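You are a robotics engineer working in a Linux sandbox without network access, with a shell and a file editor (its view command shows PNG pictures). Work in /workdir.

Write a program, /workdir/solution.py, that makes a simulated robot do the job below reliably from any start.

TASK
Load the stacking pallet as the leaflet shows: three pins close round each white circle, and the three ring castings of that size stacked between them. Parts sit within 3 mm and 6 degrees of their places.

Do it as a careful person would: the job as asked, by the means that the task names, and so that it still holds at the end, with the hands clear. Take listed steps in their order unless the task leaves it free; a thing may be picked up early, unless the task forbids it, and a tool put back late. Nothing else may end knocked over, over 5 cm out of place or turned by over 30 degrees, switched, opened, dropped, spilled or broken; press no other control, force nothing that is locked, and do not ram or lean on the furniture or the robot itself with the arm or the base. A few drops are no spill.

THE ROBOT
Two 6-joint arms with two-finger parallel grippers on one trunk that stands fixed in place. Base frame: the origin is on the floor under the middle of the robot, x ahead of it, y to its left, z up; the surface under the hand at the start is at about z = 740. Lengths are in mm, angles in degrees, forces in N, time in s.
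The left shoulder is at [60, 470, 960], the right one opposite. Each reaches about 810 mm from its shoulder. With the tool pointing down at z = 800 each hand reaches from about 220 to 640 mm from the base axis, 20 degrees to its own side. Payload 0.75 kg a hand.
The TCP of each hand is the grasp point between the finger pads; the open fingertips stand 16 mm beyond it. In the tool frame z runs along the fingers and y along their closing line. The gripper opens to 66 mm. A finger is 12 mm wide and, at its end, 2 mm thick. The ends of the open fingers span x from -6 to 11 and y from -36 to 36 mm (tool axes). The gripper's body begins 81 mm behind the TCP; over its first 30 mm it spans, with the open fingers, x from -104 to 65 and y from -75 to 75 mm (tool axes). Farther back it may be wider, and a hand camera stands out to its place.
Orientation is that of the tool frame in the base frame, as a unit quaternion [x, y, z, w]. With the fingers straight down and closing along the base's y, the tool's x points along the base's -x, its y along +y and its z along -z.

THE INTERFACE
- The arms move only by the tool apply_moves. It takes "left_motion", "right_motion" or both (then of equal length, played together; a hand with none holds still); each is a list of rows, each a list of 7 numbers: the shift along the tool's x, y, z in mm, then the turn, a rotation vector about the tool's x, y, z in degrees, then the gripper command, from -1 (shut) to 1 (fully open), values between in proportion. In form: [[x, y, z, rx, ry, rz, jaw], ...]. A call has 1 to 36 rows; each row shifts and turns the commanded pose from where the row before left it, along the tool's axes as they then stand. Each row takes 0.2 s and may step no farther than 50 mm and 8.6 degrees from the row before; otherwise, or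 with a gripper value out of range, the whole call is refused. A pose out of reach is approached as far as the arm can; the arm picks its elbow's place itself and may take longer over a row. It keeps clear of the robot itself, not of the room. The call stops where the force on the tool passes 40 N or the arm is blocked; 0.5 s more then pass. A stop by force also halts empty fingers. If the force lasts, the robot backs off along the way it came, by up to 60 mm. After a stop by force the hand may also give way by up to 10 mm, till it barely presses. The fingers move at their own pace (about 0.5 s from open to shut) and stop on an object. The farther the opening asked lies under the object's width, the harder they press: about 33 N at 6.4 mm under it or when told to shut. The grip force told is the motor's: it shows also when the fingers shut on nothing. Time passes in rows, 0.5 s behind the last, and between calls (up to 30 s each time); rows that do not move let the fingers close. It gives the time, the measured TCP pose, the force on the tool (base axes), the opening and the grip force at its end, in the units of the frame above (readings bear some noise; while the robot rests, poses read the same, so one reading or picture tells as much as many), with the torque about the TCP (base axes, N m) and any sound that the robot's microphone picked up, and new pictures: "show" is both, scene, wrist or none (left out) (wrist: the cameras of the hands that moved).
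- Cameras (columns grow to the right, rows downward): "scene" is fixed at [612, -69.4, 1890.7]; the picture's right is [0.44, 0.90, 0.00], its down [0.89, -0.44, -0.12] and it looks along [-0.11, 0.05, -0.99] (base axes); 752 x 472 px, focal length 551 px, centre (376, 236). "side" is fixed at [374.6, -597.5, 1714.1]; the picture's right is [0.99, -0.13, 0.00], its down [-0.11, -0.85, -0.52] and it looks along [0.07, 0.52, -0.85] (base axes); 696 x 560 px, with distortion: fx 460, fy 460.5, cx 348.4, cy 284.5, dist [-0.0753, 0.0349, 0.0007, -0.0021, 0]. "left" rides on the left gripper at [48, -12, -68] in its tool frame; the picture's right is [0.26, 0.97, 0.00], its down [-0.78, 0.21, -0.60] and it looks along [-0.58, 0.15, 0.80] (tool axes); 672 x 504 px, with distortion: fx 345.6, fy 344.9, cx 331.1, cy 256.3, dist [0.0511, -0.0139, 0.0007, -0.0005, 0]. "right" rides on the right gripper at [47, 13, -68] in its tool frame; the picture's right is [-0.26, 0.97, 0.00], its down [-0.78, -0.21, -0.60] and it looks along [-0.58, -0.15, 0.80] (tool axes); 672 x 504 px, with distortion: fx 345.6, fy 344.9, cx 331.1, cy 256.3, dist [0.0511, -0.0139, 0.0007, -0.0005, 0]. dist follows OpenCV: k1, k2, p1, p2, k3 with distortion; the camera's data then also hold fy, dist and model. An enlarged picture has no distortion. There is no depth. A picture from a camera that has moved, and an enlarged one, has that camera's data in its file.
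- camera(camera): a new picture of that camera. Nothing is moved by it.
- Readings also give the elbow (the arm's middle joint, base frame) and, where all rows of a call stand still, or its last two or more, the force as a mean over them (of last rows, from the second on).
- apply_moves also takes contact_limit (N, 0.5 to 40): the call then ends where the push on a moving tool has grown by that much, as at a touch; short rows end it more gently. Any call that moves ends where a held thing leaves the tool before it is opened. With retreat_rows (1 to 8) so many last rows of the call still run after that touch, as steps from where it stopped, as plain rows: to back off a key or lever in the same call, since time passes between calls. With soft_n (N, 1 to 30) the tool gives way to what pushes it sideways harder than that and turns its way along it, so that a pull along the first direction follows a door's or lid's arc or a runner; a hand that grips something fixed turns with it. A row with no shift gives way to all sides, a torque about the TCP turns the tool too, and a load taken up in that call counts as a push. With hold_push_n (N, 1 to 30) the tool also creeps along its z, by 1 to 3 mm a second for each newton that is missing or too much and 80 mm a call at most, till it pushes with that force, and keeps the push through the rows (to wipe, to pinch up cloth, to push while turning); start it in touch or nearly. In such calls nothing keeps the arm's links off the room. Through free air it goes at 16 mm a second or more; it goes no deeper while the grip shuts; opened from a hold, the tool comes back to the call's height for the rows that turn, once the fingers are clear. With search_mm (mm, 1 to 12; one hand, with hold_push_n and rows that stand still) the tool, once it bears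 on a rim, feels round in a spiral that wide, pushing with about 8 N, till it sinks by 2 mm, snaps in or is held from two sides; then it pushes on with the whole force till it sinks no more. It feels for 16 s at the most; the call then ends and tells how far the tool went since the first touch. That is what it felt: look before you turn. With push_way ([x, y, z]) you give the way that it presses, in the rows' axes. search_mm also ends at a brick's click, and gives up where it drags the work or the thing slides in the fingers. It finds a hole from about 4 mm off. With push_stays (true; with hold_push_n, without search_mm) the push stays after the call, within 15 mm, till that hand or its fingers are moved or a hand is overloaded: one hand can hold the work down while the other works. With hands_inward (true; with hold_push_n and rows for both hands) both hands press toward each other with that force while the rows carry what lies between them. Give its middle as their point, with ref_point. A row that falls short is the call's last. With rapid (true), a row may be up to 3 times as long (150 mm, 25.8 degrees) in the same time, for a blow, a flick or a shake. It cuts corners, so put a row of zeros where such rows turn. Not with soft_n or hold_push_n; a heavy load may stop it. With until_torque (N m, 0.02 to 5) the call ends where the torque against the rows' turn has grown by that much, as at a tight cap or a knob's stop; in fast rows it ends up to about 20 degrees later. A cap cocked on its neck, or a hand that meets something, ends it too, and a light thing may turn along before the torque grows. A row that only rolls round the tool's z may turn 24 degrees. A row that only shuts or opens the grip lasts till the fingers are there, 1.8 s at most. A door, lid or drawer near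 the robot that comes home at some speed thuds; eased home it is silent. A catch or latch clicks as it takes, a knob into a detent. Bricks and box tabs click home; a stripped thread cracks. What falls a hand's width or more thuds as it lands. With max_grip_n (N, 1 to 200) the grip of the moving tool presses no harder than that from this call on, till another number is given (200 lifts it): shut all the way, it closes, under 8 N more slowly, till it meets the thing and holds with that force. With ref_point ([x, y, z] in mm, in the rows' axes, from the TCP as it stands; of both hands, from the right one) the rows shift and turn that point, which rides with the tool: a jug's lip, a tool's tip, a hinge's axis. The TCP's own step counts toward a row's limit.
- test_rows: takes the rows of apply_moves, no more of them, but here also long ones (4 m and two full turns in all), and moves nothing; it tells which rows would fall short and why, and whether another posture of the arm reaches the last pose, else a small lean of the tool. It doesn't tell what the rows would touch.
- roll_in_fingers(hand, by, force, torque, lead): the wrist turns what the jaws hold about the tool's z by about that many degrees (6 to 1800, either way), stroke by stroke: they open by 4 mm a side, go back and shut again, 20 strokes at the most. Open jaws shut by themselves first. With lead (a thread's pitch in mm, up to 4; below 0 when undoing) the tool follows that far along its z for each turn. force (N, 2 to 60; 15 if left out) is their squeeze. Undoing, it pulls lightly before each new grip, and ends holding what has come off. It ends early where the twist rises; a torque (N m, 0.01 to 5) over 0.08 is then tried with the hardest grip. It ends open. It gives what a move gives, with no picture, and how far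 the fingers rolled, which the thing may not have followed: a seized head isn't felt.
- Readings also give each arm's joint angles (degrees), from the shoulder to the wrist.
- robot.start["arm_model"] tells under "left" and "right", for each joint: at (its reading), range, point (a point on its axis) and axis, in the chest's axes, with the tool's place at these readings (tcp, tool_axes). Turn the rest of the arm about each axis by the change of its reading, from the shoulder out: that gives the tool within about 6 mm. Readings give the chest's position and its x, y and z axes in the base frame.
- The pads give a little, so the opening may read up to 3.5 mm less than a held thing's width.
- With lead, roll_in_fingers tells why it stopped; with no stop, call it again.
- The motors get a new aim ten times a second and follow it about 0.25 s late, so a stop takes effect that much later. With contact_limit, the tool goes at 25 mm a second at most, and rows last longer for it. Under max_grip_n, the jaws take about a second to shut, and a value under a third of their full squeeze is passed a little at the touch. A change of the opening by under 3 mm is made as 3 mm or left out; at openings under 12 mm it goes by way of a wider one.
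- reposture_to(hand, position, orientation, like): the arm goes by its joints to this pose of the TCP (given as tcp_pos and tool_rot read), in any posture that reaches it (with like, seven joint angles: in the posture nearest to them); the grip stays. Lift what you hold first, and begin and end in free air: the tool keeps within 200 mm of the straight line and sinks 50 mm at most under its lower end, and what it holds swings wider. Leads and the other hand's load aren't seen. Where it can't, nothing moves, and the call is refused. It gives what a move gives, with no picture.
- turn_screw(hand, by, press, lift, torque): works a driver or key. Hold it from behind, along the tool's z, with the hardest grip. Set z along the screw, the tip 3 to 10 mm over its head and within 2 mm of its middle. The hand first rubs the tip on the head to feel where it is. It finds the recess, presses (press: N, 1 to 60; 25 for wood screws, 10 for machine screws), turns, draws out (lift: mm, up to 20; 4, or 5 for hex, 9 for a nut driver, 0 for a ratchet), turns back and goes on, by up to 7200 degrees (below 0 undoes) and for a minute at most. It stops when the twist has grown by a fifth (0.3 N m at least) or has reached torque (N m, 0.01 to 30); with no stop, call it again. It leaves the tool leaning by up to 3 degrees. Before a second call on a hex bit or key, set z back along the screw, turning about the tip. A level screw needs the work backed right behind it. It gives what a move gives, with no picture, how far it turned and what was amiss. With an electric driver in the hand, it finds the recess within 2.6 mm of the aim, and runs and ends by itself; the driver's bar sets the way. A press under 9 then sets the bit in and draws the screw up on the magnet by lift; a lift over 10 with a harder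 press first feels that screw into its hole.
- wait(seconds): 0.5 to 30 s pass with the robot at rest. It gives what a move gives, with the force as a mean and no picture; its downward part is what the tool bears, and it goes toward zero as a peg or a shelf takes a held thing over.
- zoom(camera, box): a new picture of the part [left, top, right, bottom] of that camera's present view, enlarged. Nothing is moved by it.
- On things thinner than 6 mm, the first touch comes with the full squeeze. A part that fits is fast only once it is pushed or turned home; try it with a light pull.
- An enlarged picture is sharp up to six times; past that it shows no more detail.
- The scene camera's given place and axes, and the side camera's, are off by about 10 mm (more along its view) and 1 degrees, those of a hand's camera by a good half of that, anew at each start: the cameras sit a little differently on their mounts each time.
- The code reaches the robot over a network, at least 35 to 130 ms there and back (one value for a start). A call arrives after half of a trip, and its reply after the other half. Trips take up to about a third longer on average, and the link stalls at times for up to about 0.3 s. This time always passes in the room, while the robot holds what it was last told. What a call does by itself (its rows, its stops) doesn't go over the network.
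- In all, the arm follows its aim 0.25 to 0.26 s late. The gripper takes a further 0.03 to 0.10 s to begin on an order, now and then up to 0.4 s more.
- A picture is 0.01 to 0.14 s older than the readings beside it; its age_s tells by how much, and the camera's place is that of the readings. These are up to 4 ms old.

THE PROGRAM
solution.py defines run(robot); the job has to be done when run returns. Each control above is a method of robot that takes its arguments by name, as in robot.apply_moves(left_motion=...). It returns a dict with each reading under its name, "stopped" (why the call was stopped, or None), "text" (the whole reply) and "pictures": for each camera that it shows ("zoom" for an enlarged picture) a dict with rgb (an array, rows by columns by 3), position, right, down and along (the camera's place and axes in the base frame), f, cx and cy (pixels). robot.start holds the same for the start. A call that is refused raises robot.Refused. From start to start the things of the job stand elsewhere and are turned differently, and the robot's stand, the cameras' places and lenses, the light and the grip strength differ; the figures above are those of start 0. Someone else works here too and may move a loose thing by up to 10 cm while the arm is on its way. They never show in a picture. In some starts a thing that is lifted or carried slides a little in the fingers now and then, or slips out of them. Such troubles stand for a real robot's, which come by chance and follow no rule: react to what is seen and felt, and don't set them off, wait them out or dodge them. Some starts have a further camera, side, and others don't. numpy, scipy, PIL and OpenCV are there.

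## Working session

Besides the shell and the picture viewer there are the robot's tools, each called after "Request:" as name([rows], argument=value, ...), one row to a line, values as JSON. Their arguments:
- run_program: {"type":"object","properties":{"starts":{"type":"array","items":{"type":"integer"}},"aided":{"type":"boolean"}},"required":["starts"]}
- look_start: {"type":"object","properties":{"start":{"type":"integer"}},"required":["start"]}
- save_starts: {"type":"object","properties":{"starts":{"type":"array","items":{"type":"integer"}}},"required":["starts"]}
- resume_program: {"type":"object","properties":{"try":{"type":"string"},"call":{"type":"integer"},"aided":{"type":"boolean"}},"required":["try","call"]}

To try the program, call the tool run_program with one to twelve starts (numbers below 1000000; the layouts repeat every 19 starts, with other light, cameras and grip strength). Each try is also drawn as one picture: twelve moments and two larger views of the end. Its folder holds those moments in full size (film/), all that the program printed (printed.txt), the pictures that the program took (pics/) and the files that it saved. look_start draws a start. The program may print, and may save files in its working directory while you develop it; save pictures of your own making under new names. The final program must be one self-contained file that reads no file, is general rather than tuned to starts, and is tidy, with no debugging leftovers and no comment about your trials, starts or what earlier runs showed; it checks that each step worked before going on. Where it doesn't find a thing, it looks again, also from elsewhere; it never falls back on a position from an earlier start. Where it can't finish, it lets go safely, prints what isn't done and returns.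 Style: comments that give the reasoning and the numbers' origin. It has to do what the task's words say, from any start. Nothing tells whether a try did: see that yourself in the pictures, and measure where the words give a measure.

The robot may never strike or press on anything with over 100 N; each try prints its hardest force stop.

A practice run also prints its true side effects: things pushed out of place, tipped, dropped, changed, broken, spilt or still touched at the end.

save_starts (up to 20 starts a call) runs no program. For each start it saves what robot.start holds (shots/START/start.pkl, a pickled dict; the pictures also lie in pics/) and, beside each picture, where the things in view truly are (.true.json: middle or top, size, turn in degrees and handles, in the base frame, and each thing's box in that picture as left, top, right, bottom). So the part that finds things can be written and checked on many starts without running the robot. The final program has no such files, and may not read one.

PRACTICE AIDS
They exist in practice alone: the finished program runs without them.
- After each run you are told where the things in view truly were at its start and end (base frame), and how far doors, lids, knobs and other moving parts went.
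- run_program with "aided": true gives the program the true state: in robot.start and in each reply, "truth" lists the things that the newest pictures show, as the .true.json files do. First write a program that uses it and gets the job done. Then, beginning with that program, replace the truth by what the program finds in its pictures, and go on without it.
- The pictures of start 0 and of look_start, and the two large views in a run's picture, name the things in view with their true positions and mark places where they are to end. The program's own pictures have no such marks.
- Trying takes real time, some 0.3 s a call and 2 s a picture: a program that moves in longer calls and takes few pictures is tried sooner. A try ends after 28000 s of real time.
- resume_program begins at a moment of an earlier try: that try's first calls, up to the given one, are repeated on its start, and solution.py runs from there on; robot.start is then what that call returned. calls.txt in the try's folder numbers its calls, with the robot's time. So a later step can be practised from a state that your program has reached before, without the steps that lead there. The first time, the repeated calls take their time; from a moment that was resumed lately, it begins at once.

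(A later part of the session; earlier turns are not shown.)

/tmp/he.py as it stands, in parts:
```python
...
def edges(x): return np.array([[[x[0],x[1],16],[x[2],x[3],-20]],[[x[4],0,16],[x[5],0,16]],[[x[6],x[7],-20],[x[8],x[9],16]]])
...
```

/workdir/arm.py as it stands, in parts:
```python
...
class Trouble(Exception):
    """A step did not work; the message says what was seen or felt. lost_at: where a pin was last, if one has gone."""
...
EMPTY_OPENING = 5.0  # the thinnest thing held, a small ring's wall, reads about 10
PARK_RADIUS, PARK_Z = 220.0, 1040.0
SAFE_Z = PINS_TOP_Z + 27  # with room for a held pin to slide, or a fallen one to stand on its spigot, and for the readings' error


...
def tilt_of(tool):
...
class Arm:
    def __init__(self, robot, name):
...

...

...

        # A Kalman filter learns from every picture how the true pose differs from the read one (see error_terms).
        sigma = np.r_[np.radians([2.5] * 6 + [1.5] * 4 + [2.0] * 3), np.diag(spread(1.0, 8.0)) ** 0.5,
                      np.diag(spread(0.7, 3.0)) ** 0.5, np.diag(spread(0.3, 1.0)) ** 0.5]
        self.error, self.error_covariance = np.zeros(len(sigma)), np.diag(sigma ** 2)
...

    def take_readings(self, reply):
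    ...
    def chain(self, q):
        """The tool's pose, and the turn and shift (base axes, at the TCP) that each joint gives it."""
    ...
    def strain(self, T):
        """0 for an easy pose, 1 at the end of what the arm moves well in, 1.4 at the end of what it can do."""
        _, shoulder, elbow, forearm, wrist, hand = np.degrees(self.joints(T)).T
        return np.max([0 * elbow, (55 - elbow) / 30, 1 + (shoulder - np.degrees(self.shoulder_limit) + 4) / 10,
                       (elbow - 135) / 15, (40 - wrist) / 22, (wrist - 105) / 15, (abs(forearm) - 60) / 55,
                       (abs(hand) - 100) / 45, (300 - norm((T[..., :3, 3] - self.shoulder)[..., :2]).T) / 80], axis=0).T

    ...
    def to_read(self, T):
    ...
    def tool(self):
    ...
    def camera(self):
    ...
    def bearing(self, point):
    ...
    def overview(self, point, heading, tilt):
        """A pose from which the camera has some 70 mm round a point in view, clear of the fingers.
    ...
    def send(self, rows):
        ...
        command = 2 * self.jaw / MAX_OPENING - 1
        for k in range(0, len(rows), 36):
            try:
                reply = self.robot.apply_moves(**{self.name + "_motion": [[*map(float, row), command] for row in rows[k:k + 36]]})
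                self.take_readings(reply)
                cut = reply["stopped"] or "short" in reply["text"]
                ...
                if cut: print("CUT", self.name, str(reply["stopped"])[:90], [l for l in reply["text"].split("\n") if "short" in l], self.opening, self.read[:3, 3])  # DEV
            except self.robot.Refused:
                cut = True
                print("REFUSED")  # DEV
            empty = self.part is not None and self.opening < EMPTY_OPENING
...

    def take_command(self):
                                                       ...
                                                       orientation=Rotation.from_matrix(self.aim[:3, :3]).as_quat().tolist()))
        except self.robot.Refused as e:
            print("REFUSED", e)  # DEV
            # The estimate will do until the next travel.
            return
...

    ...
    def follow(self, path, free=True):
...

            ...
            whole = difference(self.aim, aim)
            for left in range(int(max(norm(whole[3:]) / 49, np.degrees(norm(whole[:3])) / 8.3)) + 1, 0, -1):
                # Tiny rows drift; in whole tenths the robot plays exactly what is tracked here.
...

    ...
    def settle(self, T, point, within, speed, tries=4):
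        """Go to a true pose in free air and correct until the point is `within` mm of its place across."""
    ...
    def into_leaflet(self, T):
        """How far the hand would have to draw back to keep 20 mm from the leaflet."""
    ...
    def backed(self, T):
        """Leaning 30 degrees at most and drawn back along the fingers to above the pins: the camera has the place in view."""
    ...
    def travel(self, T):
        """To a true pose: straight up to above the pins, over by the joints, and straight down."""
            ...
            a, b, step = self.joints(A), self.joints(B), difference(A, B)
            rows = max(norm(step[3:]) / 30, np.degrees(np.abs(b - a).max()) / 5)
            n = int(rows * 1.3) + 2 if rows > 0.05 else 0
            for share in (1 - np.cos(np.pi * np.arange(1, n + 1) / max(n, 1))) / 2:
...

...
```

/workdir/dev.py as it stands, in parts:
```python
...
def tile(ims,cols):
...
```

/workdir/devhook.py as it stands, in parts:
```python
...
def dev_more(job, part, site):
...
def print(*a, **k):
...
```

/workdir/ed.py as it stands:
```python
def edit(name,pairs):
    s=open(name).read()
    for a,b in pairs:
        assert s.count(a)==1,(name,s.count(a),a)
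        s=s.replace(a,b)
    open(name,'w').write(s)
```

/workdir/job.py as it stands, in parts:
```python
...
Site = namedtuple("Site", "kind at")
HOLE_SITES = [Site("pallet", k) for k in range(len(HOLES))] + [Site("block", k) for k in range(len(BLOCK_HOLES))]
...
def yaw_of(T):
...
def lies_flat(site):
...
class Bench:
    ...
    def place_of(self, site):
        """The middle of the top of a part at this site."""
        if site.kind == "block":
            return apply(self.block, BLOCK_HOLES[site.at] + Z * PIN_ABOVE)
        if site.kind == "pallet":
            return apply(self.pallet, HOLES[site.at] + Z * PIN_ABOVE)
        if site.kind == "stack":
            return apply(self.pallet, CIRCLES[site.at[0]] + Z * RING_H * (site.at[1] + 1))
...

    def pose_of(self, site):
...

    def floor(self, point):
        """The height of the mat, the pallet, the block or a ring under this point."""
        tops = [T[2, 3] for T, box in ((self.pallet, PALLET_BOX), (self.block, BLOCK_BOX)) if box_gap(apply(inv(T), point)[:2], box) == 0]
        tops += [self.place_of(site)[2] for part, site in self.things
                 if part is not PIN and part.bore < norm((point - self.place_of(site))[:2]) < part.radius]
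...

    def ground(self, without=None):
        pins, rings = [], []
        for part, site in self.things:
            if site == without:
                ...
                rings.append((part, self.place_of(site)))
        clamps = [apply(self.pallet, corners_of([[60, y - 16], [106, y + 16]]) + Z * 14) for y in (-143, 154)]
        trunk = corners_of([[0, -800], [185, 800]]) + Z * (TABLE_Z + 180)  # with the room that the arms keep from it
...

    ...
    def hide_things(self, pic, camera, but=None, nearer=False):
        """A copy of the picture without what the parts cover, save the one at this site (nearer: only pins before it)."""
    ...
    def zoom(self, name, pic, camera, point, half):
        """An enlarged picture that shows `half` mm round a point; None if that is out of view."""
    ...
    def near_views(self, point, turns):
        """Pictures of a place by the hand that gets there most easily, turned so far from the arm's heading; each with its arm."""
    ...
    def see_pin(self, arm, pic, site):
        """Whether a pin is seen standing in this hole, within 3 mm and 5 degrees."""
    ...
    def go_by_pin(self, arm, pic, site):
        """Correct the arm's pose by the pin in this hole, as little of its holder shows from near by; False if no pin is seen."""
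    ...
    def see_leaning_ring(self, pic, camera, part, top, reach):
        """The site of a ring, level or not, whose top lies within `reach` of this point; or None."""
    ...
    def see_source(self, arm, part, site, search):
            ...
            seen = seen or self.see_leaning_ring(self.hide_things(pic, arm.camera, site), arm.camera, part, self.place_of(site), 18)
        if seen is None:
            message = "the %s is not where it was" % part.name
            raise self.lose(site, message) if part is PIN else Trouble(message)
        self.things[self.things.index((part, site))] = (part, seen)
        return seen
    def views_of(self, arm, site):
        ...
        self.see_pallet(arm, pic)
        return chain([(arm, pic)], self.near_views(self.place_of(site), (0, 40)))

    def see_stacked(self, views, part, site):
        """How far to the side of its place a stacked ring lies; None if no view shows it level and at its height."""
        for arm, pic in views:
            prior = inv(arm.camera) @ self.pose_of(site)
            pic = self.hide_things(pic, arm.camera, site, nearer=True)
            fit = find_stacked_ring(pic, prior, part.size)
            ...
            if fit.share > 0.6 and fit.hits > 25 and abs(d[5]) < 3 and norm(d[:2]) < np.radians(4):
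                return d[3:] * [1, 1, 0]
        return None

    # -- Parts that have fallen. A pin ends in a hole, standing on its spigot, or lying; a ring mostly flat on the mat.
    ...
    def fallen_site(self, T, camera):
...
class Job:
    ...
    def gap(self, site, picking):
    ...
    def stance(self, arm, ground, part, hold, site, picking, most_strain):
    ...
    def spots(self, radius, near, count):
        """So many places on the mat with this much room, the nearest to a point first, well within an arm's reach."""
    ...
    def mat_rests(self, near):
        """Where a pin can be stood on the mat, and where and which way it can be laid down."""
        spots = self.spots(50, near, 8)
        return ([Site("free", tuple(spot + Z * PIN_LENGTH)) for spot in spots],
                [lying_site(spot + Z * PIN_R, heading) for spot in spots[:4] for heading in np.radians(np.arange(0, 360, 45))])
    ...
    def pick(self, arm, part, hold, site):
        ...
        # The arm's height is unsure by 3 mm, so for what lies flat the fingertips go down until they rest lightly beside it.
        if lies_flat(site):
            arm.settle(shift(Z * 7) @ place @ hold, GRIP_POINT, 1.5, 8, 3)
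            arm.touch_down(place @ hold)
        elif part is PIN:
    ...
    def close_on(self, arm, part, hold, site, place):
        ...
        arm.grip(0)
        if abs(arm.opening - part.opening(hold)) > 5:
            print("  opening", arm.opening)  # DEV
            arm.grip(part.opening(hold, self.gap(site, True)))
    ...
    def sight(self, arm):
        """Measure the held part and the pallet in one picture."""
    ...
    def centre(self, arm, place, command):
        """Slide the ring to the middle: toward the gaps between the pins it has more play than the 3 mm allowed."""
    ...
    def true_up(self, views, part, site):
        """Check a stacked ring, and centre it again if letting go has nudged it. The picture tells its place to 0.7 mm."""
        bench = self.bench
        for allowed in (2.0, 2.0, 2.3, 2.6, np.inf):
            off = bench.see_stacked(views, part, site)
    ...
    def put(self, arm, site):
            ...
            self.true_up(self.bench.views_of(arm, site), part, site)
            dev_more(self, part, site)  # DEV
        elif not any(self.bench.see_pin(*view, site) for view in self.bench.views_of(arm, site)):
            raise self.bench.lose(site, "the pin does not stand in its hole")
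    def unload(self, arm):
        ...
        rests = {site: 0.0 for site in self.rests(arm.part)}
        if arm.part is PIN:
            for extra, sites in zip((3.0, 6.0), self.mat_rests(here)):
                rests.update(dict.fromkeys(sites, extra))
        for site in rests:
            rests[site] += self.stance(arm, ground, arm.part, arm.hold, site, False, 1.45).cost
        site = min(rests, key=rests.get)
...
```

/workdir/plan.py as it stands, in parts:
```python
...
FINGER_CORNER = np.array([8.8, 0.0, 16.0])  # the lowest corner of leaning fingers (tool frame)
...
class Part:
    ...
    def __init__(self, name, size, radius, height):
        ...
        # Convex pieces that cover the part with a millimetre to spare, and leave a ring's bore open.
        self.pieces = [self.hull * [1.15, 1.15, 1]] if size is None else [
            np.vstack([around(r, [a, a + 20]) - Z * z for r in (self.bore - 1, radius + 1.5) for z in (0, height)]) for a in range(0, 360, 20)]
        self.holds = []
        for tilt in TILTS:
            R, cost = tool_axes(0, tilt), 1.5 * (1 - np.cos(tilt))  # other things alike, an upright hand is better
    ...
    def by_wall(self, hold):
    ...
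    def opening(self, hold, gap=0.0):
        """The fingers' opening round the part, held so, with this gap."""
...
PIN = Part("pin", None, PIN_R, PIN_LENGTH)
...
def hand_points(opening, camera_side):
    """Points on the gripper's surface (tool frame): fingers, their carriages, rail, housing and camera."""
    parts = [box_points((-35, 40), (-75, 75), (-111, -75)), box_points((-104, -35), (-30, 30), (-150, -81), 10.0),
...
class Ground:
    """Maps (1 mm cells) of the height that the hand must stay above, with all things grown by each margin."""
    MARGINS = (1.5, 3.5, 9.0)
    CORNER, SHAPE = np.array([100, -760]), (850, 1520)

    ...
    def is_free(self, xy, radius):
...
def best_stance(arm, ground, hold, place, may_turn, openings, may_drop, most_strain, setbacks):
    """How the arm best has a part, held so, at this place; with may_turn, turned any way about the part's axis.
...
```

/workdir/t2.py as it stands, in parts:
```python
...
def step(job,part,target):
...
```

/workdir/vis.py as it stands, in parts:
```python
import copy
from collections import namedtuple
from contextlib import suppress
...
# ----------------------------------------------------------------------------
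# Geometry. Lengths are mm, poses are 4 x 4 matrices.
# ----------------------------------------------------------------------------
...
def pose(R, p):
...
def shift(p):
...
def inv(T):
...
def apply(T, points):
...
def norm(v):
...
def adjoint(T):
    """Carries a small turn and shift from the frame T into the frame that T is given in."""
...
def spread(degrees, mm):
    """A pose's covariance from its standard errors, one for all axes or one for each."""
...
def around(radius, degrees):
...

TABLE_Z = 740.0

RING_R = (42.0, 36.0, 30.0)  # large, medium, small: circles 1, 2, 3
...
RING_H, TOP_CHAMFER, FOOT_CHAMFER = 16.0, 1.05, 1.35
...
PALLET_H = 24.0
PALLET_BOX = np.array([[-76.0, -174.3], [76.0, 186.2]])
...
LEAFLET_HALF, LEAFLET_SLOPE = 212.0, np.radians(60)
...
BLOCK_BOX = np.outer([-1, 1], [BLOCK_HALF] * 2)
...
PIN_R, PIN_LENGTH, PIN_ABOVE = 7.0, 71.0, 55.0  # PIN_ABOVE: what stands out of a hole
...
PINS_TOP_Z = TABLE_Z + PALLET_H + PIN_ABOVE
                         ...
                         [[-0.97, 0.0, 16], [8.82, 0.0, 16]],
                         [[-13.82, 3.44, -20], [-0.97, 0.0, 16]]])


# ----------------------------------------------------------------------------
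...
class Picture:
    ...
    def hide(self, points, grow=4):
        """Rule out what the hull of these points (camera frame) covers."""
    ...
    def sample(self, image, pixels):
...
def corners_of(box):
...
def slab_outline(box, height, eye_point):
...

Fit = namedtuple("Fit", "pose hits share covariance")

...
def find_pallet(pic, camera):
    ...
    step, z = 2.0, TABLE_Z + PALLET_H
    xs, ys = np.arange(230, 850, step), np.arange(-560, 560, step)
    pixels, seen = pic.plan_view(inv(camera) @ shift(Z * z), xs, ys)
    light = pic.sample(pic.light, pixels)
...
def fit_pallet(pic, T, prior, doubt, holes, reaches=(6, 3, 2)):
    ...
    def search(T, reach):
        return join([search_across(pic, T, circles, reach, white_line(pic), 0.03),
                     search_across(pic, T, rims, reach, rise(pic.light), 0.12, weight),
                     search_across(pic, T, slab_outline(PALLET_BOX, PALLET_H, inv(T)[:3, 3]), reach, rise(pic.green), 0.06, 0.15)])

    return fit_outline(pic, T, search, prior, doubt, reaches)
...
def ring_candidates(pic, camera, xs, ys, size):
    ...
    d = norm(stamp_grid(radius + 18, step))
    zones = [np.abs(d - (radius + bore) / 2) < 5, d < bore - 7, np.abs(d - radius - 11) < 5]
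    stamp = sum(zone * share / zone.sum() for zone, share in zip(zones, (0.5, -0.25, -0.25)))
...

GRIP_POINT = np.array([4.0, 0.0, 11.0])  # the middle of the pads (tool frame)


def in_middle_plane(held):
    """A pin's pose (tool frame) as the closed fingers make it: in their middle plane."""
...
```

```bash
cd /workdir && python3 - <<'E'
from ed import edit
edit('job.py',[('''        """How far to the side of its place a stacked ring lies; None if no view shows it level and at its height."""
        for arm, pic in views:
''','''        """How far to the side of its place a stacked ring lies; None if no view shows it level and at its height."""
        offs = []
        for arm, pic in views:
'''),
('''                return d[3:] * [1, 1, 0]
        return None
''','''                offs.append(d[3:] * [1, 1, 0])
                # One view is mostly right to 0.5 mm but may be 1.5 mm out, so toward the 3 mm allowed it takes two.
                if len(offs) == 2 or norm(offs[0]) < 1.3:
                    break
        return np.mean(offs, 0) if offs else None
'''),
('''        """Check a stacked ring, and centre it again if letting go has nudged it. The picture tells its place to 0.7 mm."""
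        bench = self.bench
''','''        """Check a stacked ring, and centre it again if letting go has nudged it."""
        bench = self.bench
        # A millimetre is kept for the pictures' error; less, once centring has proved no better than that.
'''),
('''        return chain([(arm, pic)], self.near_views(self.place_of(site), (0, 40)))''','''        return chain([(arm, pic)], self.near_views(self.place_of(site), (-45, 0, 45)))'''),
('''            dev_more(self, part, site)  # DEV
''',''),
])
edit('arm.py',[('''        except self.robot.Refused as e:
            print("REFUSED", e)  # DEV
''','''        except self.robot.Refused:
            print("REFUSED reposture")  # DEV
''')])
E
cat > mkfinal.sh <<'E'
cat vis.py arm.py plan.py job.py | grep -v '# DEV$' > final.py
python3 - <<'P'
import ast,re,builtins
src=open('final.py').read(); tree=ast.parse(src)
names=[n.id for n in ast.walk(tree) if isinstance(n,ast.Name) and isinstance(n.ctx,ast.Load)]+[n.attr for n in ast.walk(tree) if isinstance(n,ast.Attribute) and isinstance(n.ctx,ast.Load)]
defs=[n.name for n in ast.walk(tree) if isinstance(n,(ast.FunctionDef,ast.ClassDef))]
defs+=[t.id for n in tree.body if isinstance(n,ast.Assign) for t in ast.walk(n) if isinstance(t,ast.Name) and isinstance(t.ctx,ast.Store)]
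defs+=[(a.asname or a.name) for n in tree.body if isinstance(n,(ast.Import,ast.ImportFrom)) for a in n.names]
print('unused globals',[d for d in defs if d not in names and not d.startswith('__')])
print('unused attrs',{n.attr for n in ast.walk(tree) if isinstance(n,ast.Attribute) and isinstance(n.ctx,ast.Store)}-set(names))
for f in ast.walk(tree):
    if isinstance(f,ast.FunctionDef):
        load={n.id for n in ast.walk(f) if isinstance(n,ast.Name) and isinstance(n.ctx,ast.Load)}
        store={n.id for n in ast.walk(f) if isinstance(n,ast.Name) and isinstance(n.ctx,ast.Store)}|{a.arg for g in ast.walk(f) if isinstance(g,(ast.FunctionDef,ast.Lambda)) for a in g.args.args}|{h.name for h in ast.walk(f) if isinstance(h,ast.ExceptHandler) and h.name}
        if store-load-{'_','self'}: print('unused local',f.name,store-load-{'_','self'})
        und=load-store-set(defs)-set(dir(builtins))
        if und: print('undefined?',f.name,und)
L=src.split('\n'); print(len(L),'lines; >120:',sum(len(l)>120 for l in L),'>130:',sum(len(l)>130 for l in L),'max',max(map(len,L)))
print([l for l in L if 'print(' in l or 'DEV' in l or 'dev_' in l])
P
E
sh mkfinal.sh
```

```text
unused globals []
unused attrs set()
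unused local rise {'per_mm'}
undefined? read {'offsets', 'uv', 'normals', 'pic'}
undefined? response {'pic'}
undefined? misses {'normals', 'found', 'pic', 'points'}
undefined? response {'pic'}
undefined? search {'rims', 'pic', 'circles', 'weight'}
undefined? search {'pic'}
undefined? response {'behind', 'pic', 'kinds'}
undefined? search {'behind', 'pic'}
undefined? search {'spigot', 'edge', 'pic'}
undefined? cheapest {'holds', 'own', 'self'}
2200 lines; >120: 82 >130: 33 max 147
['            print("Not done: a %s lies %.1f mm from its place" % (part.name, norm(off)))', '                print("Setback:", trouble)', '                print("Not done: a %s is missing at circle %d" % (part.name, 1 + (site.at // 3 if part is PIN else site.at[0])))', '        print("Stopped:", trouble)']
```

```bash
cd /workdir && for f in vis.py arm.py plan.py job.py; do awk -v f=$f 'length>124 && !/# DEV$/ {print f":"NR":"$0}' $f; done
```

```text
vis.py:284:        steps = [weight * rise(image)(read, per_mm) for image, weight in ((pic.light, 1), (pic.green, 1.5), (pic.blue, 1.5))]
vis.py:455:                matches = (np.repeat(holes, 2, 0), np.repeat(spots[gap.argmin(1), :2], 2, 0), both_ways, np.repeat(near / 2, 2))
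vis.py:478:    # The far half of a chamfer faces the camera and may be as light as the top: there the dark begins 1 mm lower and farther in.
vis.py:487:                     search_across(pic, T, slab_outline(PALLET_BOX, PALLET_H, inv(T)[:3, 3]), reach, rise(pic.green), 0.06, 0.15)])
vis.py:516:    white = cv2.morphologyEx((pale > 0.75 * np.percentile(pale, 99)).astype(np.uint8), cv2.MORPH_CLOSE, np.ones((3, 3), np.uint8))
vis.py:583:        parts.append(select([radial * radius - Z * TOP_CHAMFER, np.tile(Z, (count, 1)), along, np.full(count, RIM)], wall_shows))
vis.py:628:    """The pose (to camera) of a ring between the pins. The edges of the one below may mislead, so all of its play is tried."""
vis.py:638:    """The pose (base frame) of a ring within `reach` of this top's middle that may rest on an edge; None if there is none."""
vis.py:708:        parts.append((around(radius, bearing + degrees) + Z * z, around(1, bearing + degrees), around(1, bearing + degrees + 90)))
vis.py:741:    slopes = np.array([np.gradient(cv2.GaussianBlur(pic.sample(image, pixels), (0, 0), 1.5)) for image in (pic.green, -1.5 * pic.blue)])
vis.py:763:    """Fits (base frame) of the pins that lie round this point, the best first. floor(point): the height of what is under it."""
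vis.py:770:        fit = max((search_pin(pic, inv(camera) @ T, [3, 2, 0.1], [2, 1.5, 12], True, 800) for T in priors), key=lambda fit: fit.hits)
vis.py:790:    """The pose (to camera) of the pin in the fingers. It may have turned about the pads, slid along its axis, or lie off their middle."""
vis.py:791:    # Only the finger on the camera's side can be in front of the pin. Its top, which tells a slide from a turn, shows between them.
arm.py:18:SAFE_Z = PINS_TOP_Z + 27  # with room for a held pin to slide, or a fallen one to stand on its spigot, and for the readings' error
arm.py:115:        return np.hstack([J, weight, load, adjoint(shift(self.shoulder - T[:3, 3])), adjoint(pose(T[:3, :3], 0)), np.eye(6)])
arm.py:202:                reply = self.robot.apply_moves(**{self.name + "_motion": [[*map(float, row), command] for row in rows[k:k + 36]]})
arm.py:215:                raise Trouble("the %s slipped out of the %s hand" % (lost.name, self.name), self.tool[:3, 3] if lost is PIN else None)
arm.py:226:            self.take_readings(self.robot.reposture_to(hand=self.name, position=self.aim[:3, 3].tolist(), like=list(self.angles),
arm.py:227:                                                       orientation=Rotation.from_matrix(self.aim[:3, :3]).as_quat().tolist()))
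arm.py:285:        """Lower the tool to a true pose, and on until it rests on something: trailing by 5 mm, it presses with about 2 N."""
arm.py:297:        """Open the fingers. In the same row the command drops what bore the load and pressed on the part, or the hand would spring."""
arm.py:314:        return np.max(x + 20 - z / np.tan(LEAFLET_SLOPE) - 3 * np.maximum(abs(y) - LEAFLET_HALF - 20, 0), axis=-1, initial=0)
arm.py:320:        """Leaning 30 degrees at most and drawn back along the fingers to above the pins: the camera has the place in view."""
plan.py:34:            np.vstack([around(r, [a, a + 20]) - Z * z for r in (self.bore - 1, radius + 1.5) for z in (0, height)]) for a in range(0, 360, 20)]
plan.py:50:                self.holds += [(pose(R, [x, 0, 0.5 - height] - R @ FINGER_CORNER), cost + extra) for x, extra in ((-1, 1), (-10, 4))]
plan.py:66:               for depth, angles in ((20, range(42, 133, 6)), (33, range(54, 133, 12)), (46, range(54, 133, 12))) for angle in angles]
plan.py:86:            parts += [np.linspace(p, q, int(norm(q - p) / 3) + 1, endpoint=False) for p, q in ((a, b), (b, c), (c, d), (d, a))]
plan.py:115:        cells = np.round(xy + np.vstack([around(r, np.arange(0, 360, 10)) for r in np.arange(radius, 0, -8)])[:, :2] - self.CORNER).astype(int)
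plan.py:155:    cost += min(setbacks, 3) * 0.3 * (1 + np.sin(2.4 * setbacks + arm.outward + places[0, 1, 3] / 40 + 5 * tilt_of(hold) + 3 * turns[easy]))
job.py:21:TILES = [np.array([x, y, TABLE_Z]) for x in range(300, 900, 220) for y in range(-550, 551, 220)]  # for searching the whole table
job.py:41:        self.things = [(PIN, site) for site in HOLE_SITES if site.kind == "block"]  # (part, site) of all that isn't in a hand
job.py:71:        tops = [T[2, 3] for T, box in ((self.pallet, PALLET_BOX), (self.block, BLOCK_BOX)) if box_gap(apply(inv(T), point)[:2], box) == 0]
job.py:89:        return Ground([apply(self.pallet, corners_of(PALLET_BOX)), apply(self.block, corners_of(BLOCK_BOX)), trunk, *clamps], pins, rings)
job.py:113:            if site != but and not (nearer and part is not PIN) and norm(self.place_of(site)[:2] - camera[:2, 3]) - 2 * PIN_R < reach:
job.py:115:                    pic.hide(apply(inv(camera) @ self.pose_of(site), piece * [1, 1, PIN_ABOVE / PIN_LENGTH if site in HOLE_SITES else 1]))
job.py:131:        near = None if name in self.mounts or self.pallet is None else self.zoom(name, pic, pic.pose, self.pallet[:3, 3], 210)
job.py:163:        """The fixed cameras' enlarged pictures of 160 mm round each point, less all known parts; each with its camera's pose and the point."""
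job.py:233:        """Pictures of a place by the hand that gets there most easily, turned so far from the arm's heading; each with its arm."""
job.py:235:            views = [(arm, arm.overview(point, arm.bearing(point) + turn, tilt)) for arm in self.arms for tilt in (0.15, 0.35, 0.55)]
job.py:236:            strains = [arm.strain(arm.to_read(T)) + arm.into_leaflet(T) + (norm(T[:3, 3] - point) - 160) / 200 for arm, T in views]
job.py:248:        fit = find_held_pin(pic, arm.eye, arm.hold) if arm.part is PIN else find_held_ring(pic, arm.eye, arm.part.size, arm.hold)
job.py:278:        loose = spread(np.array([0.05, 0.05, 2 if search else 0.3]), np.array([5, 5, 0.2]) if search else np.array([0.5, 0.5, 0.2]))
job.py:313:        """Correct the arm's pose by the pin in this hole, as little of its holder shows from near by; False if no pin is seen."""
job.py:335:            guesses = ring_candidates(pic, arm.camera, *(np.arange(c - 190, c + 190, 2.0) for c in site.at[:2]), part.size) + guesses
job.py:362:            seen = site if search or self.go_by_pin(arm, pic, site) or holder_seen and self.see_pin(arm, pic, site) else None
job.py:368:            seen = seen or self.see_leaning_ring(self.hide_things(pic, arm.camera, site), arm.camera, part, self.place_of(site), 18)
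job.py:401:        """The survey misses a ring that has come to rest on something: look all over the table, and at each find from near by."""
job.py:412:        """A picture tells a pin's distance only to 4 mm: slide its point along the line of sight to this height over the floor."""
job.py:473:                guesses = [(lying.share, self.fallen_site(lying.pose, camera)) for lying in find_lying_pins(pic, camera, point, self.floor)]
job.py:492:                if site.kind == "free" or lies_flat(site) or before and norm(self.place_of(site) - self.place_of(before)) < 8:
job.py:549:        return best_stance(arm, ground, hold, place, site.kind != "lying", openings, may_drop, most_strain, max(self.setbacks - 1, 0))
job.py:556:        return np.array([[self.stance(arm, ground, part, hold, site, picking, most_strain).cost for hold, _ in holds] for arm in self.arms])
job.py:564:            if len(found) < count and in_reach and all(norm(spot - other) > 60 for other in found) and ground.is_free(spot[:2], radius):
job.py:572:        return [Site("free", tuple(spot + Z * RING_H)) for spot in self.spots(part.radius + 10, apply(self.bench.pallet, -X * 150), 8)]
job.py:578:                [lying_site(spot + Z * PIN_R, heading) for spot in spots[:4] for heading in np.radians(np.arange(0, 360, 45))])
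job.py:581:        """The first move on the easiest way from any source to any target, straight or by one of the rests, with the whole way's cost."""
job.py:606:        """Moves toward having such a part at the target: first to stand up what lies, then with what is on its way, then with the rest."""
job.py:640:        arm.travel(arm.overview(bench.block[:3, 3], yaw_of(place), min(tilt_of(hold), 0.45)) if site.kind == "block" else arm.backed(place @ hold))
job.py:651:        # The arm's height is unsure by 3 mm, so for what lies flat the fingertips go down until they rest lightly beside it.
job.py:659:            arm.settle(shift(Z * 7) @ place @ hold if part.by_wall(hold) else place @ hold @ shift(-Z * 18), GRIP_POINT, 1.5, 8, 3)
job.py:944:                print("Not done: a %s is missing at circle %d" % (part.name, 1 + (site.at // 3 if part is PIN else site.at[0])))
```

```bash
cd /workdir && cp final.py old/final_before_tidy.py && for f in vis arm plan job; do cp $f.py old/${f}_031.py; done && cat > e1.py <<'EOF'
from ed import edit
edit('vis.py',[
('''import copy
from collections''','''"""Load the stacking pallet: three pins close round each white circle, then three rings stacked between them.

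The fixed cameras find the pallet, the block with the pins and the rings roughly. The arms' readings are several
millimetres and degrees off, so everything fine goes by the hands' cameras: the known outlines of the fingers, the
pallet and the parts are laid over each picture, which tells where the hand truly is and how the part sits in it.
The last millimetre is felt. Each part is looked at before it is gripped, in the fingers, and in its place. After
any trouble the hands are emptied, the parts are found anew, and the step is planned again.

Lengths are mm; angles are radians unless they go by the name of degrees or through np.radians or around().
"""
import copy
from collections'''),
("# Geometry. Lengths are mm, poses are 4 x 4 matrices.","# Geometry. Poses are 4 x 4 matrices."),
("TABLE_Z = 740.0\n","TABLE_Z = 740.0  # given with the robot\n"),
('''        steps = [weight * rise(image)(read, per_mm) for image, weight in ((pic.light, 1), (pic.green, 1.5), (pic.blue, 1.5))]
''','''        steps = [weight * rise(image)(read, per_mm)
                 for image, weight in ((pic.light, 1), (pic.green, 1.5), (pic.blue, 1.5))]
'''),
('''Fit = namedtuple("Fit", "pose hits share covariance")''','''# hits: how many of the outline's points lie on an edge; share: that, over all of them that are in sight.
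# A part in clear view gives a share of 0.7 to 1 and clutter seldom over 0.5, hence the limits of about 0.6 below.
Fit = namedtuple("Fit", "pose hits share covariance")'''),
('''    xs, ys = np.arange(230, 850, step), np.arange(-560, 560, step)
''','''    xs, ys = np.arange(230, 850, step), np.arange(-560, 560, step)  # as far as the arms reach
'''),
('''                matches = (np.repeat(holes, 2, 0), np.repeat(spots[gap.argmin(1), :2], 2, 0), both_ways, np.repeat(near / 2, 2))
''','''                found = spots[gap.argmin(1), :2]
                matches = (np.repeat(holes, 2, 0), np.repeat(found, 2, 0), both_ways, np.repeat(near / 2, 2))
'''),
('''    # The far half of a chamfer faces the camera and may be as light as the top: there the dark begins 1 mm lower and farther in.
''','''    # The far half of a chamfer faces the camera and may be as light as the top: there the dark begins
    # 1 mm lower and farther in. That half counts little, and so do the pallet's shaded edges.
'''),
('''        return join([search_across(pic, T, circles, reach, white_line(pic), 0.03),
                     search_across(pic, T, rims, reach, rise(pic.light), 0.12, weight),
                     search_across(pic, T, slab_outline(PALLET_BOX, PALLET_H, inv(T)[:3, 3]), reach, rise(pic.green), 0.06, 0.15)])
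''','''        edges = slab_outline(PALLET_BOX, PALLET_H, inv(T)[:3, 3])
        return join([search_across(pic, T, circles, reach, white_line(pic), 0.03),
                     search_across(pic, T, rims, reach, rise(pic.light), 0.12, weight),
                     search_across(pic, T, edges, reach, rise(pic.green), 0.06, 0.15)])
'''),
('''    white = cv2.morphologyEx((pale > 0.75 * np.percentile(pale, 99)).astype(np.uint8), cv2.MORPH_CLOSE, np.ones((3, 3), np.uint8))
''','''    # It is the largest white thing behind the pallet, and its foot is the nearer of its long sides.
    white = (pale > 0.75 * np.percentile(pale, 99)).astype(np.uint8)
    white = cv2.morphologyEx(white, cv2.MORPH_CLOSE, np.ones((3, 3), np.uint8))
'''),
('''        parts.append(select([radial * radius - Z * TOP_CHAMFER, np.tile(Z, (count, 1)), along, np.full(count, RIM)], wall_shows))
''','''        rim = [radial * radius - Z * TOP_CHAMFER, np.tile(Z, (count, 1)), along, np.full(count, RIM)]
        parts.append(select(rim, wall_shows))
'''),
('''    """The pose (to camera) of a ring between the pins. The edges of the one below may mislead, so all of its play is tried."""
    outline, kinds = ring_outline(size, inv(prior)[:3, 3])
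''','''    """The pose (to camera) of a ring between the pins."""
    outline, kinds = ring_outline(size, inv(prior)[:3, 3])
    # The edges of the one below may mislead, so all of its play is tried.
'''),
('''    """The pose (base frame) of a ring within `reach` of this top's middle that may rest on an edge; None if there is none."""''',
 '''    """The pose (base frame) of a ring, which may rest on an edge, within `reach` of this top's middle; or None."""'''),
('''    zones = [np.abs(d''','''    # Metal on the wall; mat in the bore and round it. The gaps between the zones allow for a slanting view.
    zones = [np.abs(d'''),
('''        parts.append((around(radius, bearing + degrees) + Z * z, around(1, bearing + degrees), around(1, bearing + degrees + 90)))
''','''        out = around(1, bearing + degrees)
        parts.append((radius * out + Z * z, out, np.cross(Z, out)))
'''),
('''    slopes = np.array([np.gradient(cv2.GaussianBlur(pic.sample(image, pixels), (0, 0), 1.5)) for image in (pic.green, -1.5 * pic.blue)])
''','''    slopes = np.array([np.gradient(cv2.GaussianBlur(pic.sample(image, pixels), (0, 0), 1.5))
                       for image in (pic.green, -1.5 * pic.blue)])
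'''),
('''    """Fits (base frame) of the pins that lie round this point, the best first. floor(point): the height of what is under it."""
    fits = []
    for point, heading in bar_candidates(pic, camera, *(np.arange(c - 170, c + 170) for c in centre[:2]), TABLE_Z + 19):
''','''    """Fits (base frame) of the pins that lie round this point, the best first. floor(point): the height under it."""
    fits, (xs, ys) = [], (np.arange(c - 170, c + 170) for c in centre[:2])
    for point, heading in bar_candidates(pic, camera, xs, ys, TABLE_Z + PALLET_H / 2 + PIN_R):
'''),
('''        fit = max((search_pin(pic, inv(camera) @ T, [3, 2, 0.1], [2, 1.5, 12], True, 800) for T in priors), key=lambda fit: fit.hits)
''','''        fit = max((search_pin(pic, inv(camera) @ T, [3, 2, 0.1], [2, 1.5, 12], True, 800) for T in priors),
                  key=lambda fit: fit.hits)
'''),
('''    """The pose (to camera) of the pin in the fingers. It may have turned about the pads, slid along its axis, or lie off their middle."""
    # Only the finger on the camera's side can be in front of the pin. Its top, which tells a slide from a turn, shows between them.
''','''    """The pose (to camera) of the pin in the fingers. It may have turned or slid, or lie off the pads' middle."""
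    # Only the finger on the camera's side can be in front of the pin.
    # Its top, which tells a slide from a turn, shows between the fingers.
'''),
('''GRIP_POINT = np.array([4.0, 0.0, 11.0])  # the middle of the pads (tool frame)


def in_middle''','''def in_middle'''),
('''                         [[-13.82, 3.44, -20], [-0.97, 0.0, 16]]])
''','''                         [[-13.82, 3.44, -20], [-0.97, 0.0, 16]]])
GRIP_POINT = np.array([4.0, 0.0, 11.0])  # the middle of the pads (tool frame)
'''),
])

edit('arm.py',[
('''PARK_RADIUS, PARK_Z = 220.0, 1040.0
SAFE_Z = PINS_TOP_Z + 27  # with room for a held pin to slide, or a fallen one to stand on its spigot, and for the readings' error
''','''PARK_RADIUS, PARK_Z = 220.0, 1040.0  # from the shoulder's axis; and about as high as the hands begin
# Over the pins, with 16 mm for a held pin to slide or a fallen one to stand on its spigot, and 11 for the readings' error.
SAFE_Z = PINS_TOP_Z + 27
MOST_ROWS, ROW_MM, ROW_DEGREES = 36, 49.0, 8.3  # a call's limits, the last two less some room for rounding
'''),
('''        # A Kalman filter learns from every picture how the true pose differs from the read one (see error_terms).
''','''        # A Kalman filter learns from every picture how the true pose differs from the read one (see error_terms).
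        # The terms' sizes add up to what is given for the robot: 2 to 6 degrees and some millimetres.
'''),
('''        """0 for an easy pose, 1 at the end of what the arm moves well in, 1.4 at the end of what it can do."""
''','''        """0 for an easy pose, 1 at the end of what the arm moves well in, 1.4 at the end of what it can do.

        The terms keep it from the joints' stops, from a stretched elbow or straight wrist, and from its own base.
        """
'''),
('''        return np.hstack([J, weight, load, adjoint(shift(self.shoulder - T[:3, 3])), adjoint(pose(T[:3, :3], 0)), np.eye(6)])
''','''        base, tool = adjoint(shift(self.shoulder - T[:3, 3])), adjoint(pose(T[:3, :3], 0))
        return np.hstack([J, weight, load, base, tool, np.eye(6)])
'''),
('''        for k in range(0, len(rows), 36):
            try:
                reply = self.robot.apply_moves(**{self.name + "_motion": [[*map(float, row), command] for row in rows[k:k + 36]]})
''','''        for k in range(0, len(rows), MOST_ROWS):
            motion = [[*map(float, row), command] for row in rows[k:k + MOST_ROWS]]
            try:
                reply = self.robot.apply_moves(**{self.name + "_motion": motion})
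'''),
('''                raise Trouble("the %s slipped out of the %s hand" % (lost.name, self.name), self.tool[:3, 3] if lost is PIN else None)
''','''                message = "the %s slipped out of the %s hand" % (lost.name, self.name)
                raise Trouble(message, self.tool[:3, 3] if lost is PIN else None)
'''),
('''        try:
            self.take_readings(self.robot.reposture_to(hand=self.name, position=self.aim[:3, 3].tolist(), like=list(self.angles),
                                                       orientation=Rotation.from_matrix(self.aim[:3, :3]).as_quat().tolist()))
''','''        position, orientation = self.aim[:3, 3].tolist(), Rotation.from_matrix(self.aim[:3, :3]).as_quat().tolist()
        try:
            self.take_readings(self.robot.reposture_to(hand=self.name, position=position, orientation=orientation,
                                                       like=list(self.angles)))
'''),
("norm(whole[3:]) / 49, np.degrees(norm(whole[:3])) / 8.3))","norm(whole[3:]) / ROW_MM, np.degrees(norm(whole[:3])) / ROW_DEGREES))"),
('''        """Lower the tool to a true pose, and on until it rests on something: trailing by 5 mm, it presses with about 2 N."""''',
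 '''        """Lower the tool to a true pose, and on until it rests on something: 5 mm of trailing are about 2 N."""'''),
('''        """Open the fingers. In the same row the command drops what bore the load and pressed on the part, or the hand would spring."""
''','''        """Open the fingers. In the same row the command drops its lead for load and push, or the hand would spring."""
'''),
('''        return np.max(x + 20 - z / np.tan(LEAFLET_SLOPE) - 3 * np.maximum(abs(y) - LEAFLET_HALF - 20, 0), axis=-1, initial=0)
''','''        beside = np.maximum(abs(y) - LEAFLET_HALF - 20, 0)
        return np.max(x + 20 - z / np.tan(LEAFLET_SLOPE) - 3 * beside, axis=-1, initial=0)
'''),
('''        """Leaning 30 degrees at most and drawn back along the fingers to above the pins: the camera has the place in view."""''',
 '''        """Leaning 30 degrees at most and drawn back along the fingers to above the pins, so the camera sees the place."""'''),
('''            rows = max(norm(step[3:]) / 30, np.degrees(np.abs(b - a).max()) / 5)
''','''            # Eased in and out, at under 200 mm and 30 degrees a second: the soft arm keeps to such a path.
            rows = max(norm(step[3:]) / 30, np.degrees(np.abs(b - a).max()) / 5)
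'''),
])

edit('plan.py',[
('''        self.pieces = [self.hull * [1.15, 1.15, 1]] if size is None else [
            np.vstack([around(r, [a, a + 20]) - Z * z for r in (self.bore - 1, radius + 1.5) for z in (0, height)]) for a in range(0, 360, 20)]
''','''        self.pieces = [self.hull * [1.15, 1.15, 1]] if size is None else [
            np.vstack([around(r, [a, a + 20]) - Z * z for r in (self.bore - 1, radius + 1.5) for z in (0, height)])
            for a in range(0, 360, 20)]
'''),
('''                self.holds += [(pose(R, [x, 0, 0.5 - height] - R @ FINGER_CORNER), cost + extra) for x, extra in ((-1, 1), (-10, 4))]
''','''                for x, extra in ((-1, 1), (-10, 4)):
                    self.holds.append((pose(R, [x, 0, 0.5 - height] - R @ FINGER_CORNER), cost + extra))
'''),
('''               for depth, angles in ((20, range(42, 133, 6)), (33, range(54, 133, 12)), (46, range(54, 133, 12))) for angle in angles]
''','''               for depth, angles in ((20, range(42, 133, 6)), (33, range(54, 133, 12)), (46, range(54, 133, 12)))
               for angle in angles]
'''),
('''    """Points on the gripper's surface (tool frame): fingers, their carriages, rail, housing and camera."""''',
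 '''    """Points on the gripper's surface (tool frame), from its given spans: rail, housing, camera, carriages, fingers."""'''),
('''            parts += [np.linspace(p, q, int(norm(q - p) / 3) + 1, endpoint=False) for p, q in ((a, b), (b, c), (c, d), (d, a))]
''','''            for p, q in ((a, b), (b, c), (c, d), (d, a)):
                parts.append(np.linspace(p, q, int(norm(q - p) / 3) + 1, endpoint=False))
'''),
('''    MARGINS = (1.5, 3.5, 9.0)
''','''    MARGINS = (1.5, 3.5, 9.0)  # needed; enough for the arm's wander; ample
'''),
('''        cells = np.round(xy + np.vstack([around(r, np.arange(0, 360, 10)) for r in np.arange(radius, 0, -8)])[:, :2] - self.CORNER).astype(int)
''','''        disc = np.vstack([around(r, np.arange(0, 360, 10)) for r in np.arange(radius, 0, -8)])[:, :2]
        cells = np.round(xy + disc - self.CORNER).astype(int)
'''),
('''    cost += min(setbacks, 3) * 0.3 * (1 + np.sin(2.4 * setbacks + arm.outward + places[0, 1, 3] / 40 + 5 * tilt_of(hold) + 3 * turns[easy]))
''','''    # Any ripple will do that differs between the choices and from one setback to the next.
    ripple = np.sin(2.4 * setbacks + arm.outward + places[0, 1, 3] / 40 + 5 * tilt_of(hold) + 3 * turns[easy])
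    cost += min(setbacks, 3) * 0.3 * (1 + ripple)
'''),
])

edit('job.py',[
('''TILES = [np.array([x, y, TABLE_Z]) for x in range(300, 900, 220) for y in range(-550, 551, 220)]  # for searching the whole table
''','''# For searching the whole table in enlarged pictures, which are 320 mm wide and so overlap by more than a part's size.
TILES = [np.array([x, y, TABLE_Z]) for x in range(300, 900, 220) for y in range(-550, 551, 220)]
'''),
('''        self.things = [(PIN, site) for site in HOLE_SITES if site.kind == "block"]  # (part, site) of all that isn't in a hand
''','''        # (part, site) of all that isn't in a hand. Each pin is looked for in its hole before it is taken.
        self.things = [(PIN, site) for site in HOLE_SITES if site.kind == "block"]
'''),
('''    def floor(self, point):
        """The height of the mat, the pallet, the block or a ring under this point."""
        tops = [T[2, 3] for T, box in ((self.pallet, PALLET_BOX), (self.block, BLOCK_BOX)) if box_gap(apply(inv(T), point)[:2], box) == 0]
''','''    def slabs(self):
        return (self.pallet, PALLET_BOX), (self.block, BLOCK_BOX)

    def floor(self, point):
        """The height of the mat, the pallet, the block or a ring under this point."""
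        tops = [T[2, 3] for T, box in self.slabs() if box_gap(apply(inv(T), point)[:2], box) == 0]
'''),
('''    def ground(self, without=None):
        pins''','''    def ground(self, without=None):
        """What a hand has to keep clear of, save the part at this site."""
        pins'''),
('''        clamps = [apply(''','''        # Two clamps hold the pallet's far edge; their size is from enlarged pictures.
        clamps = [apply('''),
('''        return Ground([apply(self.pallet, corners_of(PALLET_BOX)), apply(self.block, corners_of(BLOCK_BOX)), trunk, *clamps], pins, rings)
''','''        return Ground([apply(T, corners_of(box)) for T, box in self.slabs()] + [trunk, *clamps], pins, rings)
'''),
('''            if site != but and not (nearer and part is not PIN) and norm(self.place_of(site)[:2] - camera[:2, 3]) - 2 * PIN_R < reach:
                for piece in part.pieces:
                    pic.hide(apply(inv(camera) @ self.pose_of(site), piece * [1, 1, PIN_ABOVE / PIN_LENGTH if site in HOLE_SITES else 1]))
''','''            before = norm(self.place_of(site)[:2] - camera[:2, 3]) - 2 * PIN_R < reach
            if site != but and before and (part is PIN or not nearer):
                showing = PIN_ABOVE / PIN_LENGTH if site in HOLE_SITES else 1
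                for piece in part.pieces:
                    pic.hide(apply(inv(camera) @ self.pose_of(site), piece * [1, 1, showing]))
'''),
('''        near = None if name in self.mounts or self.pallet is None else self.zoom(name, pic, pic.pose, self.pallet[:3, 3], 210)
        if near is not None:
''','''        due = name not in self.mounts and self.pallet is not None
        near = self.zoom(name, pic, pic.pose, self.pallet[:3, 3], 210) if due else None
        if near is not None:
            # Its given pose is off by about 1 degree and 10 mm: allow twice that.
'''),
('''        """The fixed cameras' enlarged pictures of 160 mm round each point, less all known parts; each with its camera's pose and the point."""''',
 '''        """Enlarged pictures of 160 mm round each point, less all known parts; each with its camera's pose and the point."""'''),
('''        """Pictures of a place by the hand that gets there most easily, turned so far from the arm's heading; each with its arm."""
        for turn in np.radians(turns):
            views = [(arm, arm.overview(point, arm.bearing(point) + turn, tilt)) for arm in self.arms for tilt in (0.15, 0.35, 0.55)]
            strains = [arm.strain(arm.to_read(T)) + arm.into_leaflet(T) + (norm(T[:3, 3] - point) - 160) / 200 for arm, T in views]
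''','''        """Pictures of a place, each with its arm: by the hand that gets there most easily, turned by so many degrees."""
        for turn in np.radians(turns):
            views = [(arm, arm.overview(point, arm.bearing(point) + turn, tilt))
                     for arm in self.arms for tilt in (0.15, 0.35, 0.55)]
            # Having to stay back from the place counts as strain too.
            strains = [arm.strain(arm.to_read(T)) + arm.into_leaflet(T) + (norm(T[:3, 3] - point) - 160) / 200
                       for arm, T in views]
'''),
('''        fit = find_held_pin(pic, arm.eye, arm.hold) if arm.part is PIN else find_held_ring(pic, arm.eye, arm.part.size, arm.hold)
''','''        if arm.part is PIN:
            fit = find_held_pin(pic, arm.eye, arm.hold)
        else:
            fit = find_held_ring(pic, arm.eye, arm.part.size, arm.hold)
'''),
('''        loose = spread(np.array([0.05, 0.05, 2 if search else 0.3]), np.array([5, 5, 0.2]) if search else np.array([0.5, 0.5, 0.2]))
''','''        # It lies flat on the mat, so only its turn and its place there are open.
        degrees, mm = (2, 5) if search else (0.3, 0.5)
        loose = spread(np.array([0.05, 0.05, degrees]), np.array([mm, mm, 0.2]))
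'''),
('''        """Correct the arm's pose by the pin in this hole, as little of its holder shows from near by; False if no pin is seen."""''',
 '''        """Correct the arm's pose by the pin in this hole (little of its holder shows from near by); False if none is seen."""'''),
('''            guesses = ring_candidates(pic, arm.camera, *(np.arange(c - 190, c + 190, 2.0) for c in site.at[:2]), part.size) + guesses
''','''            xs, ys = (np.arange(c - 190, c + 190, 2.0) for c in site.at[:2])
            guesses = ring_candidates(pic, arm.camera, xs, ys, part.size) + guesses
'''),
('''            seen = site if search or self.go_by_pin(arm, pic, site) or holder_seen and self.see_pin(arm, pic, site) else None
''','''            there = search or self.go_by_pin(arm, pic, site) or (holder_seen and self.see_pin(arm, pic, site))
            seen = site if there else None
'''),
('''            seen = seen or self.see_leaning_ring(self.hide_things(pic, arm.camera, site), arm.camera, part, self.place_of(site), 18)
''','''            if seen is None:
                pic = self.hide_things(pic, arm.camera, site)
                seen = self.see_leaning_ring(pic, arm.camera, part, self.place_of(site), 18)
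'''),
('''        """The survey misses a ring that has come to rest on something: look all over the table, and at each find from near by."""''',
 '''        """The survey misses a ring that rests on something: look all over the table, and at each find from near by."""'''),
('''        """A picture tells a pin's distance only to 4 mm: slide its point along the line of sight to this height over the floor."""''',
 '''        """Slide a pin's point along the line of sight to this height over the floor: its distance shows only to 4 mm."""'''),
('''                guesses = [(lying.share, self.fallen_site(lying.pose, camera)) for lying in find_lying_pins(pic, camera, point, self.floor)]
''','''                guesses = [(lying.share, self.fallen_site(lying.pose, camera))
                           for lying in find_lying_pins(pic, camera, point, self.floor)]
'''),
('''                if site.kind == "free" or lies_flat(site) or before and norm(self.place_of(site) - self.place_of(before)) < 8:
''','''                agreed = before is not None and norm(self.place_of(site) - self.place_of(before)) < 8
                if site.kind == "free" or lies_flat(site) or agreed:
'''),
('''        return best_stance(arm, ground, hold, place, site.kind != "lying", openings, may_drop, most_strain, max(self.setbacks - 1, 0))
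''','''        setbacks = max(self.setbacks - 1, 0)  # the first may well be chance
        return best_stance(arm, ground, hold, place, site.kind != "lying", openings, may_drop, most_strain, setbacks)
'''),
('''        return np.array([[self.stance(arm, ground, part, hold, site, picking, most_strain).cost for hold, _ in holds] for arm in self.arms])
''','''        return np.array([[self.stance(arm, ground, part, hold, site, picking, most_strain).cost for hold, _ in holds]
                         for arm in self.arms])
'''),
('''            if len(found) < count and in_reach and all(norm(spot - other) > 60 for other in found) and ground.is_free(spot[:2], radius):
''','''            apart = all(norm(spot - other) > 60 for other in found)
            if len(found) < count and in_reach and apart and ground.is_free(spot[:2], radius):
'''),
('''        return [Site("free", tuple(spot + Z * RING_H)) for spot in self.spots(part.radius + 10, apply(self.bench.pallet, -X * 150), 8)]
''','''        spots = self.spots(part.radius + 10, apply(self.bench.pallet, -X * 150), 8)
        return [Site("free", tuple(spot + Z * RING_H)) for spot in spots]
'''),
('''        spots = self.spots(50, near, 8)
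''','''        spots, headings = self.spots(50, near, 8), np.radians(np.arange(0, 360, 45))
'''),
('''for spot in spots[:4] for heading in np.radians(np.arange(0, 360, 45))])''','''for spot in spots[:4] for heading in headings])'''),
('''        """The first move on the easiest way from any source to any target, straight or by one of the rests, with the whole way's cost."""''',
 '''        """The first move of the easiest way from a source to a target, straight or by a rest, at the whole way's cost."""'''),
('''        """Moves toward having such a part at the target: first to stand up what lies, then with what is on its way, then with the rest."""''',
 '''        """Moves toward having such a part at the target: first stand up what lies, then go on with what is on its way."""'''),
('''        arm.travel(arm.overview(bench.block[:3, 3], yaw_of(place), min(tilt_of(hold), 0.45)) if site.kind == "block" else arm.backed(place @ hold))
''','''        if site.kind == "block":
            arm.travel(arm.overview(bench.block[:3, 3], yaw_of(place), min(tilt_of(hold), 0.45)))
        else:
            arm.travel(arm.backed(place @ hold))
'''),
('''        # The arm's height is unsure by 3 mm, so for what lies flat the fingertips go down until they rest lightly beside it.
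        if lies_flat(site):
''','''        if lies_flat(site):
            # The arm's height is unsure by 3 mm, so the fingertips go down until they rest lightly beside the pin.
'''),
('''            arm.settle(shift(Z * 7) @ place @ hold if part.by_wall(hold) else place @ hold @ shift(-Z * 18), GRIP_POINT, 1.5, 8, 3)
''','''            before = shift(Z * 7) @ place @ hold if part.by_wall(hold) else place @ hold @ shift(-Z * 18)
            arm.settle(before, GRIP_POINT, 1.5, 8, 3)
'''),
('''        if abs(arm.opening - part.opening(hold)) > 5:
''','''        if abs(arm.opening - part.opening(hold)) > 5:  # the pads give by up to 3.5 mm
'''),
('''                print("Not done: a %s is missing at circle %d" % (part.name, 1 + (site.at // 3 if part is PIN else site.at[0])))
''','''                circle = site.at // 3 if part is PIN else site.at[0]
                print("Not done: a %s is missing at circle %d" % (part.name, circle + 1))
'''),
])
EOF
python3 e1.py && sh mkfinal.sh | grep -v "undefined? \(read\|response\|misses\|search\|cheapest\)"; awk 'length>124' final.py; cat ed.py
```

```text
unused globals []
unused attrs set()
unused local rise {'per_mm'}
2276 lines; >120: 28 >130: 0 max 126
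['            print("Not done: a %s lies %.1f mm from its place" % (part.name, norm(off)))', '                print("Setback:", trouble)', '                print("Not done: a %s is missing at circle %d" % (part.name, circle + 1))', '        print("Stopped:", trouble)']
        """Correct the arm's pose by the pin in this hole (little of its holder shows from near by); False if none is seen."""
def edit(name,pairs):
    s=open(name).read()
    for a,b in pairs:
        assert s.count(a)==1,(name,s.count(a),a)
        s=s.replace(a,b)
    open(name,'w').write(s)
```

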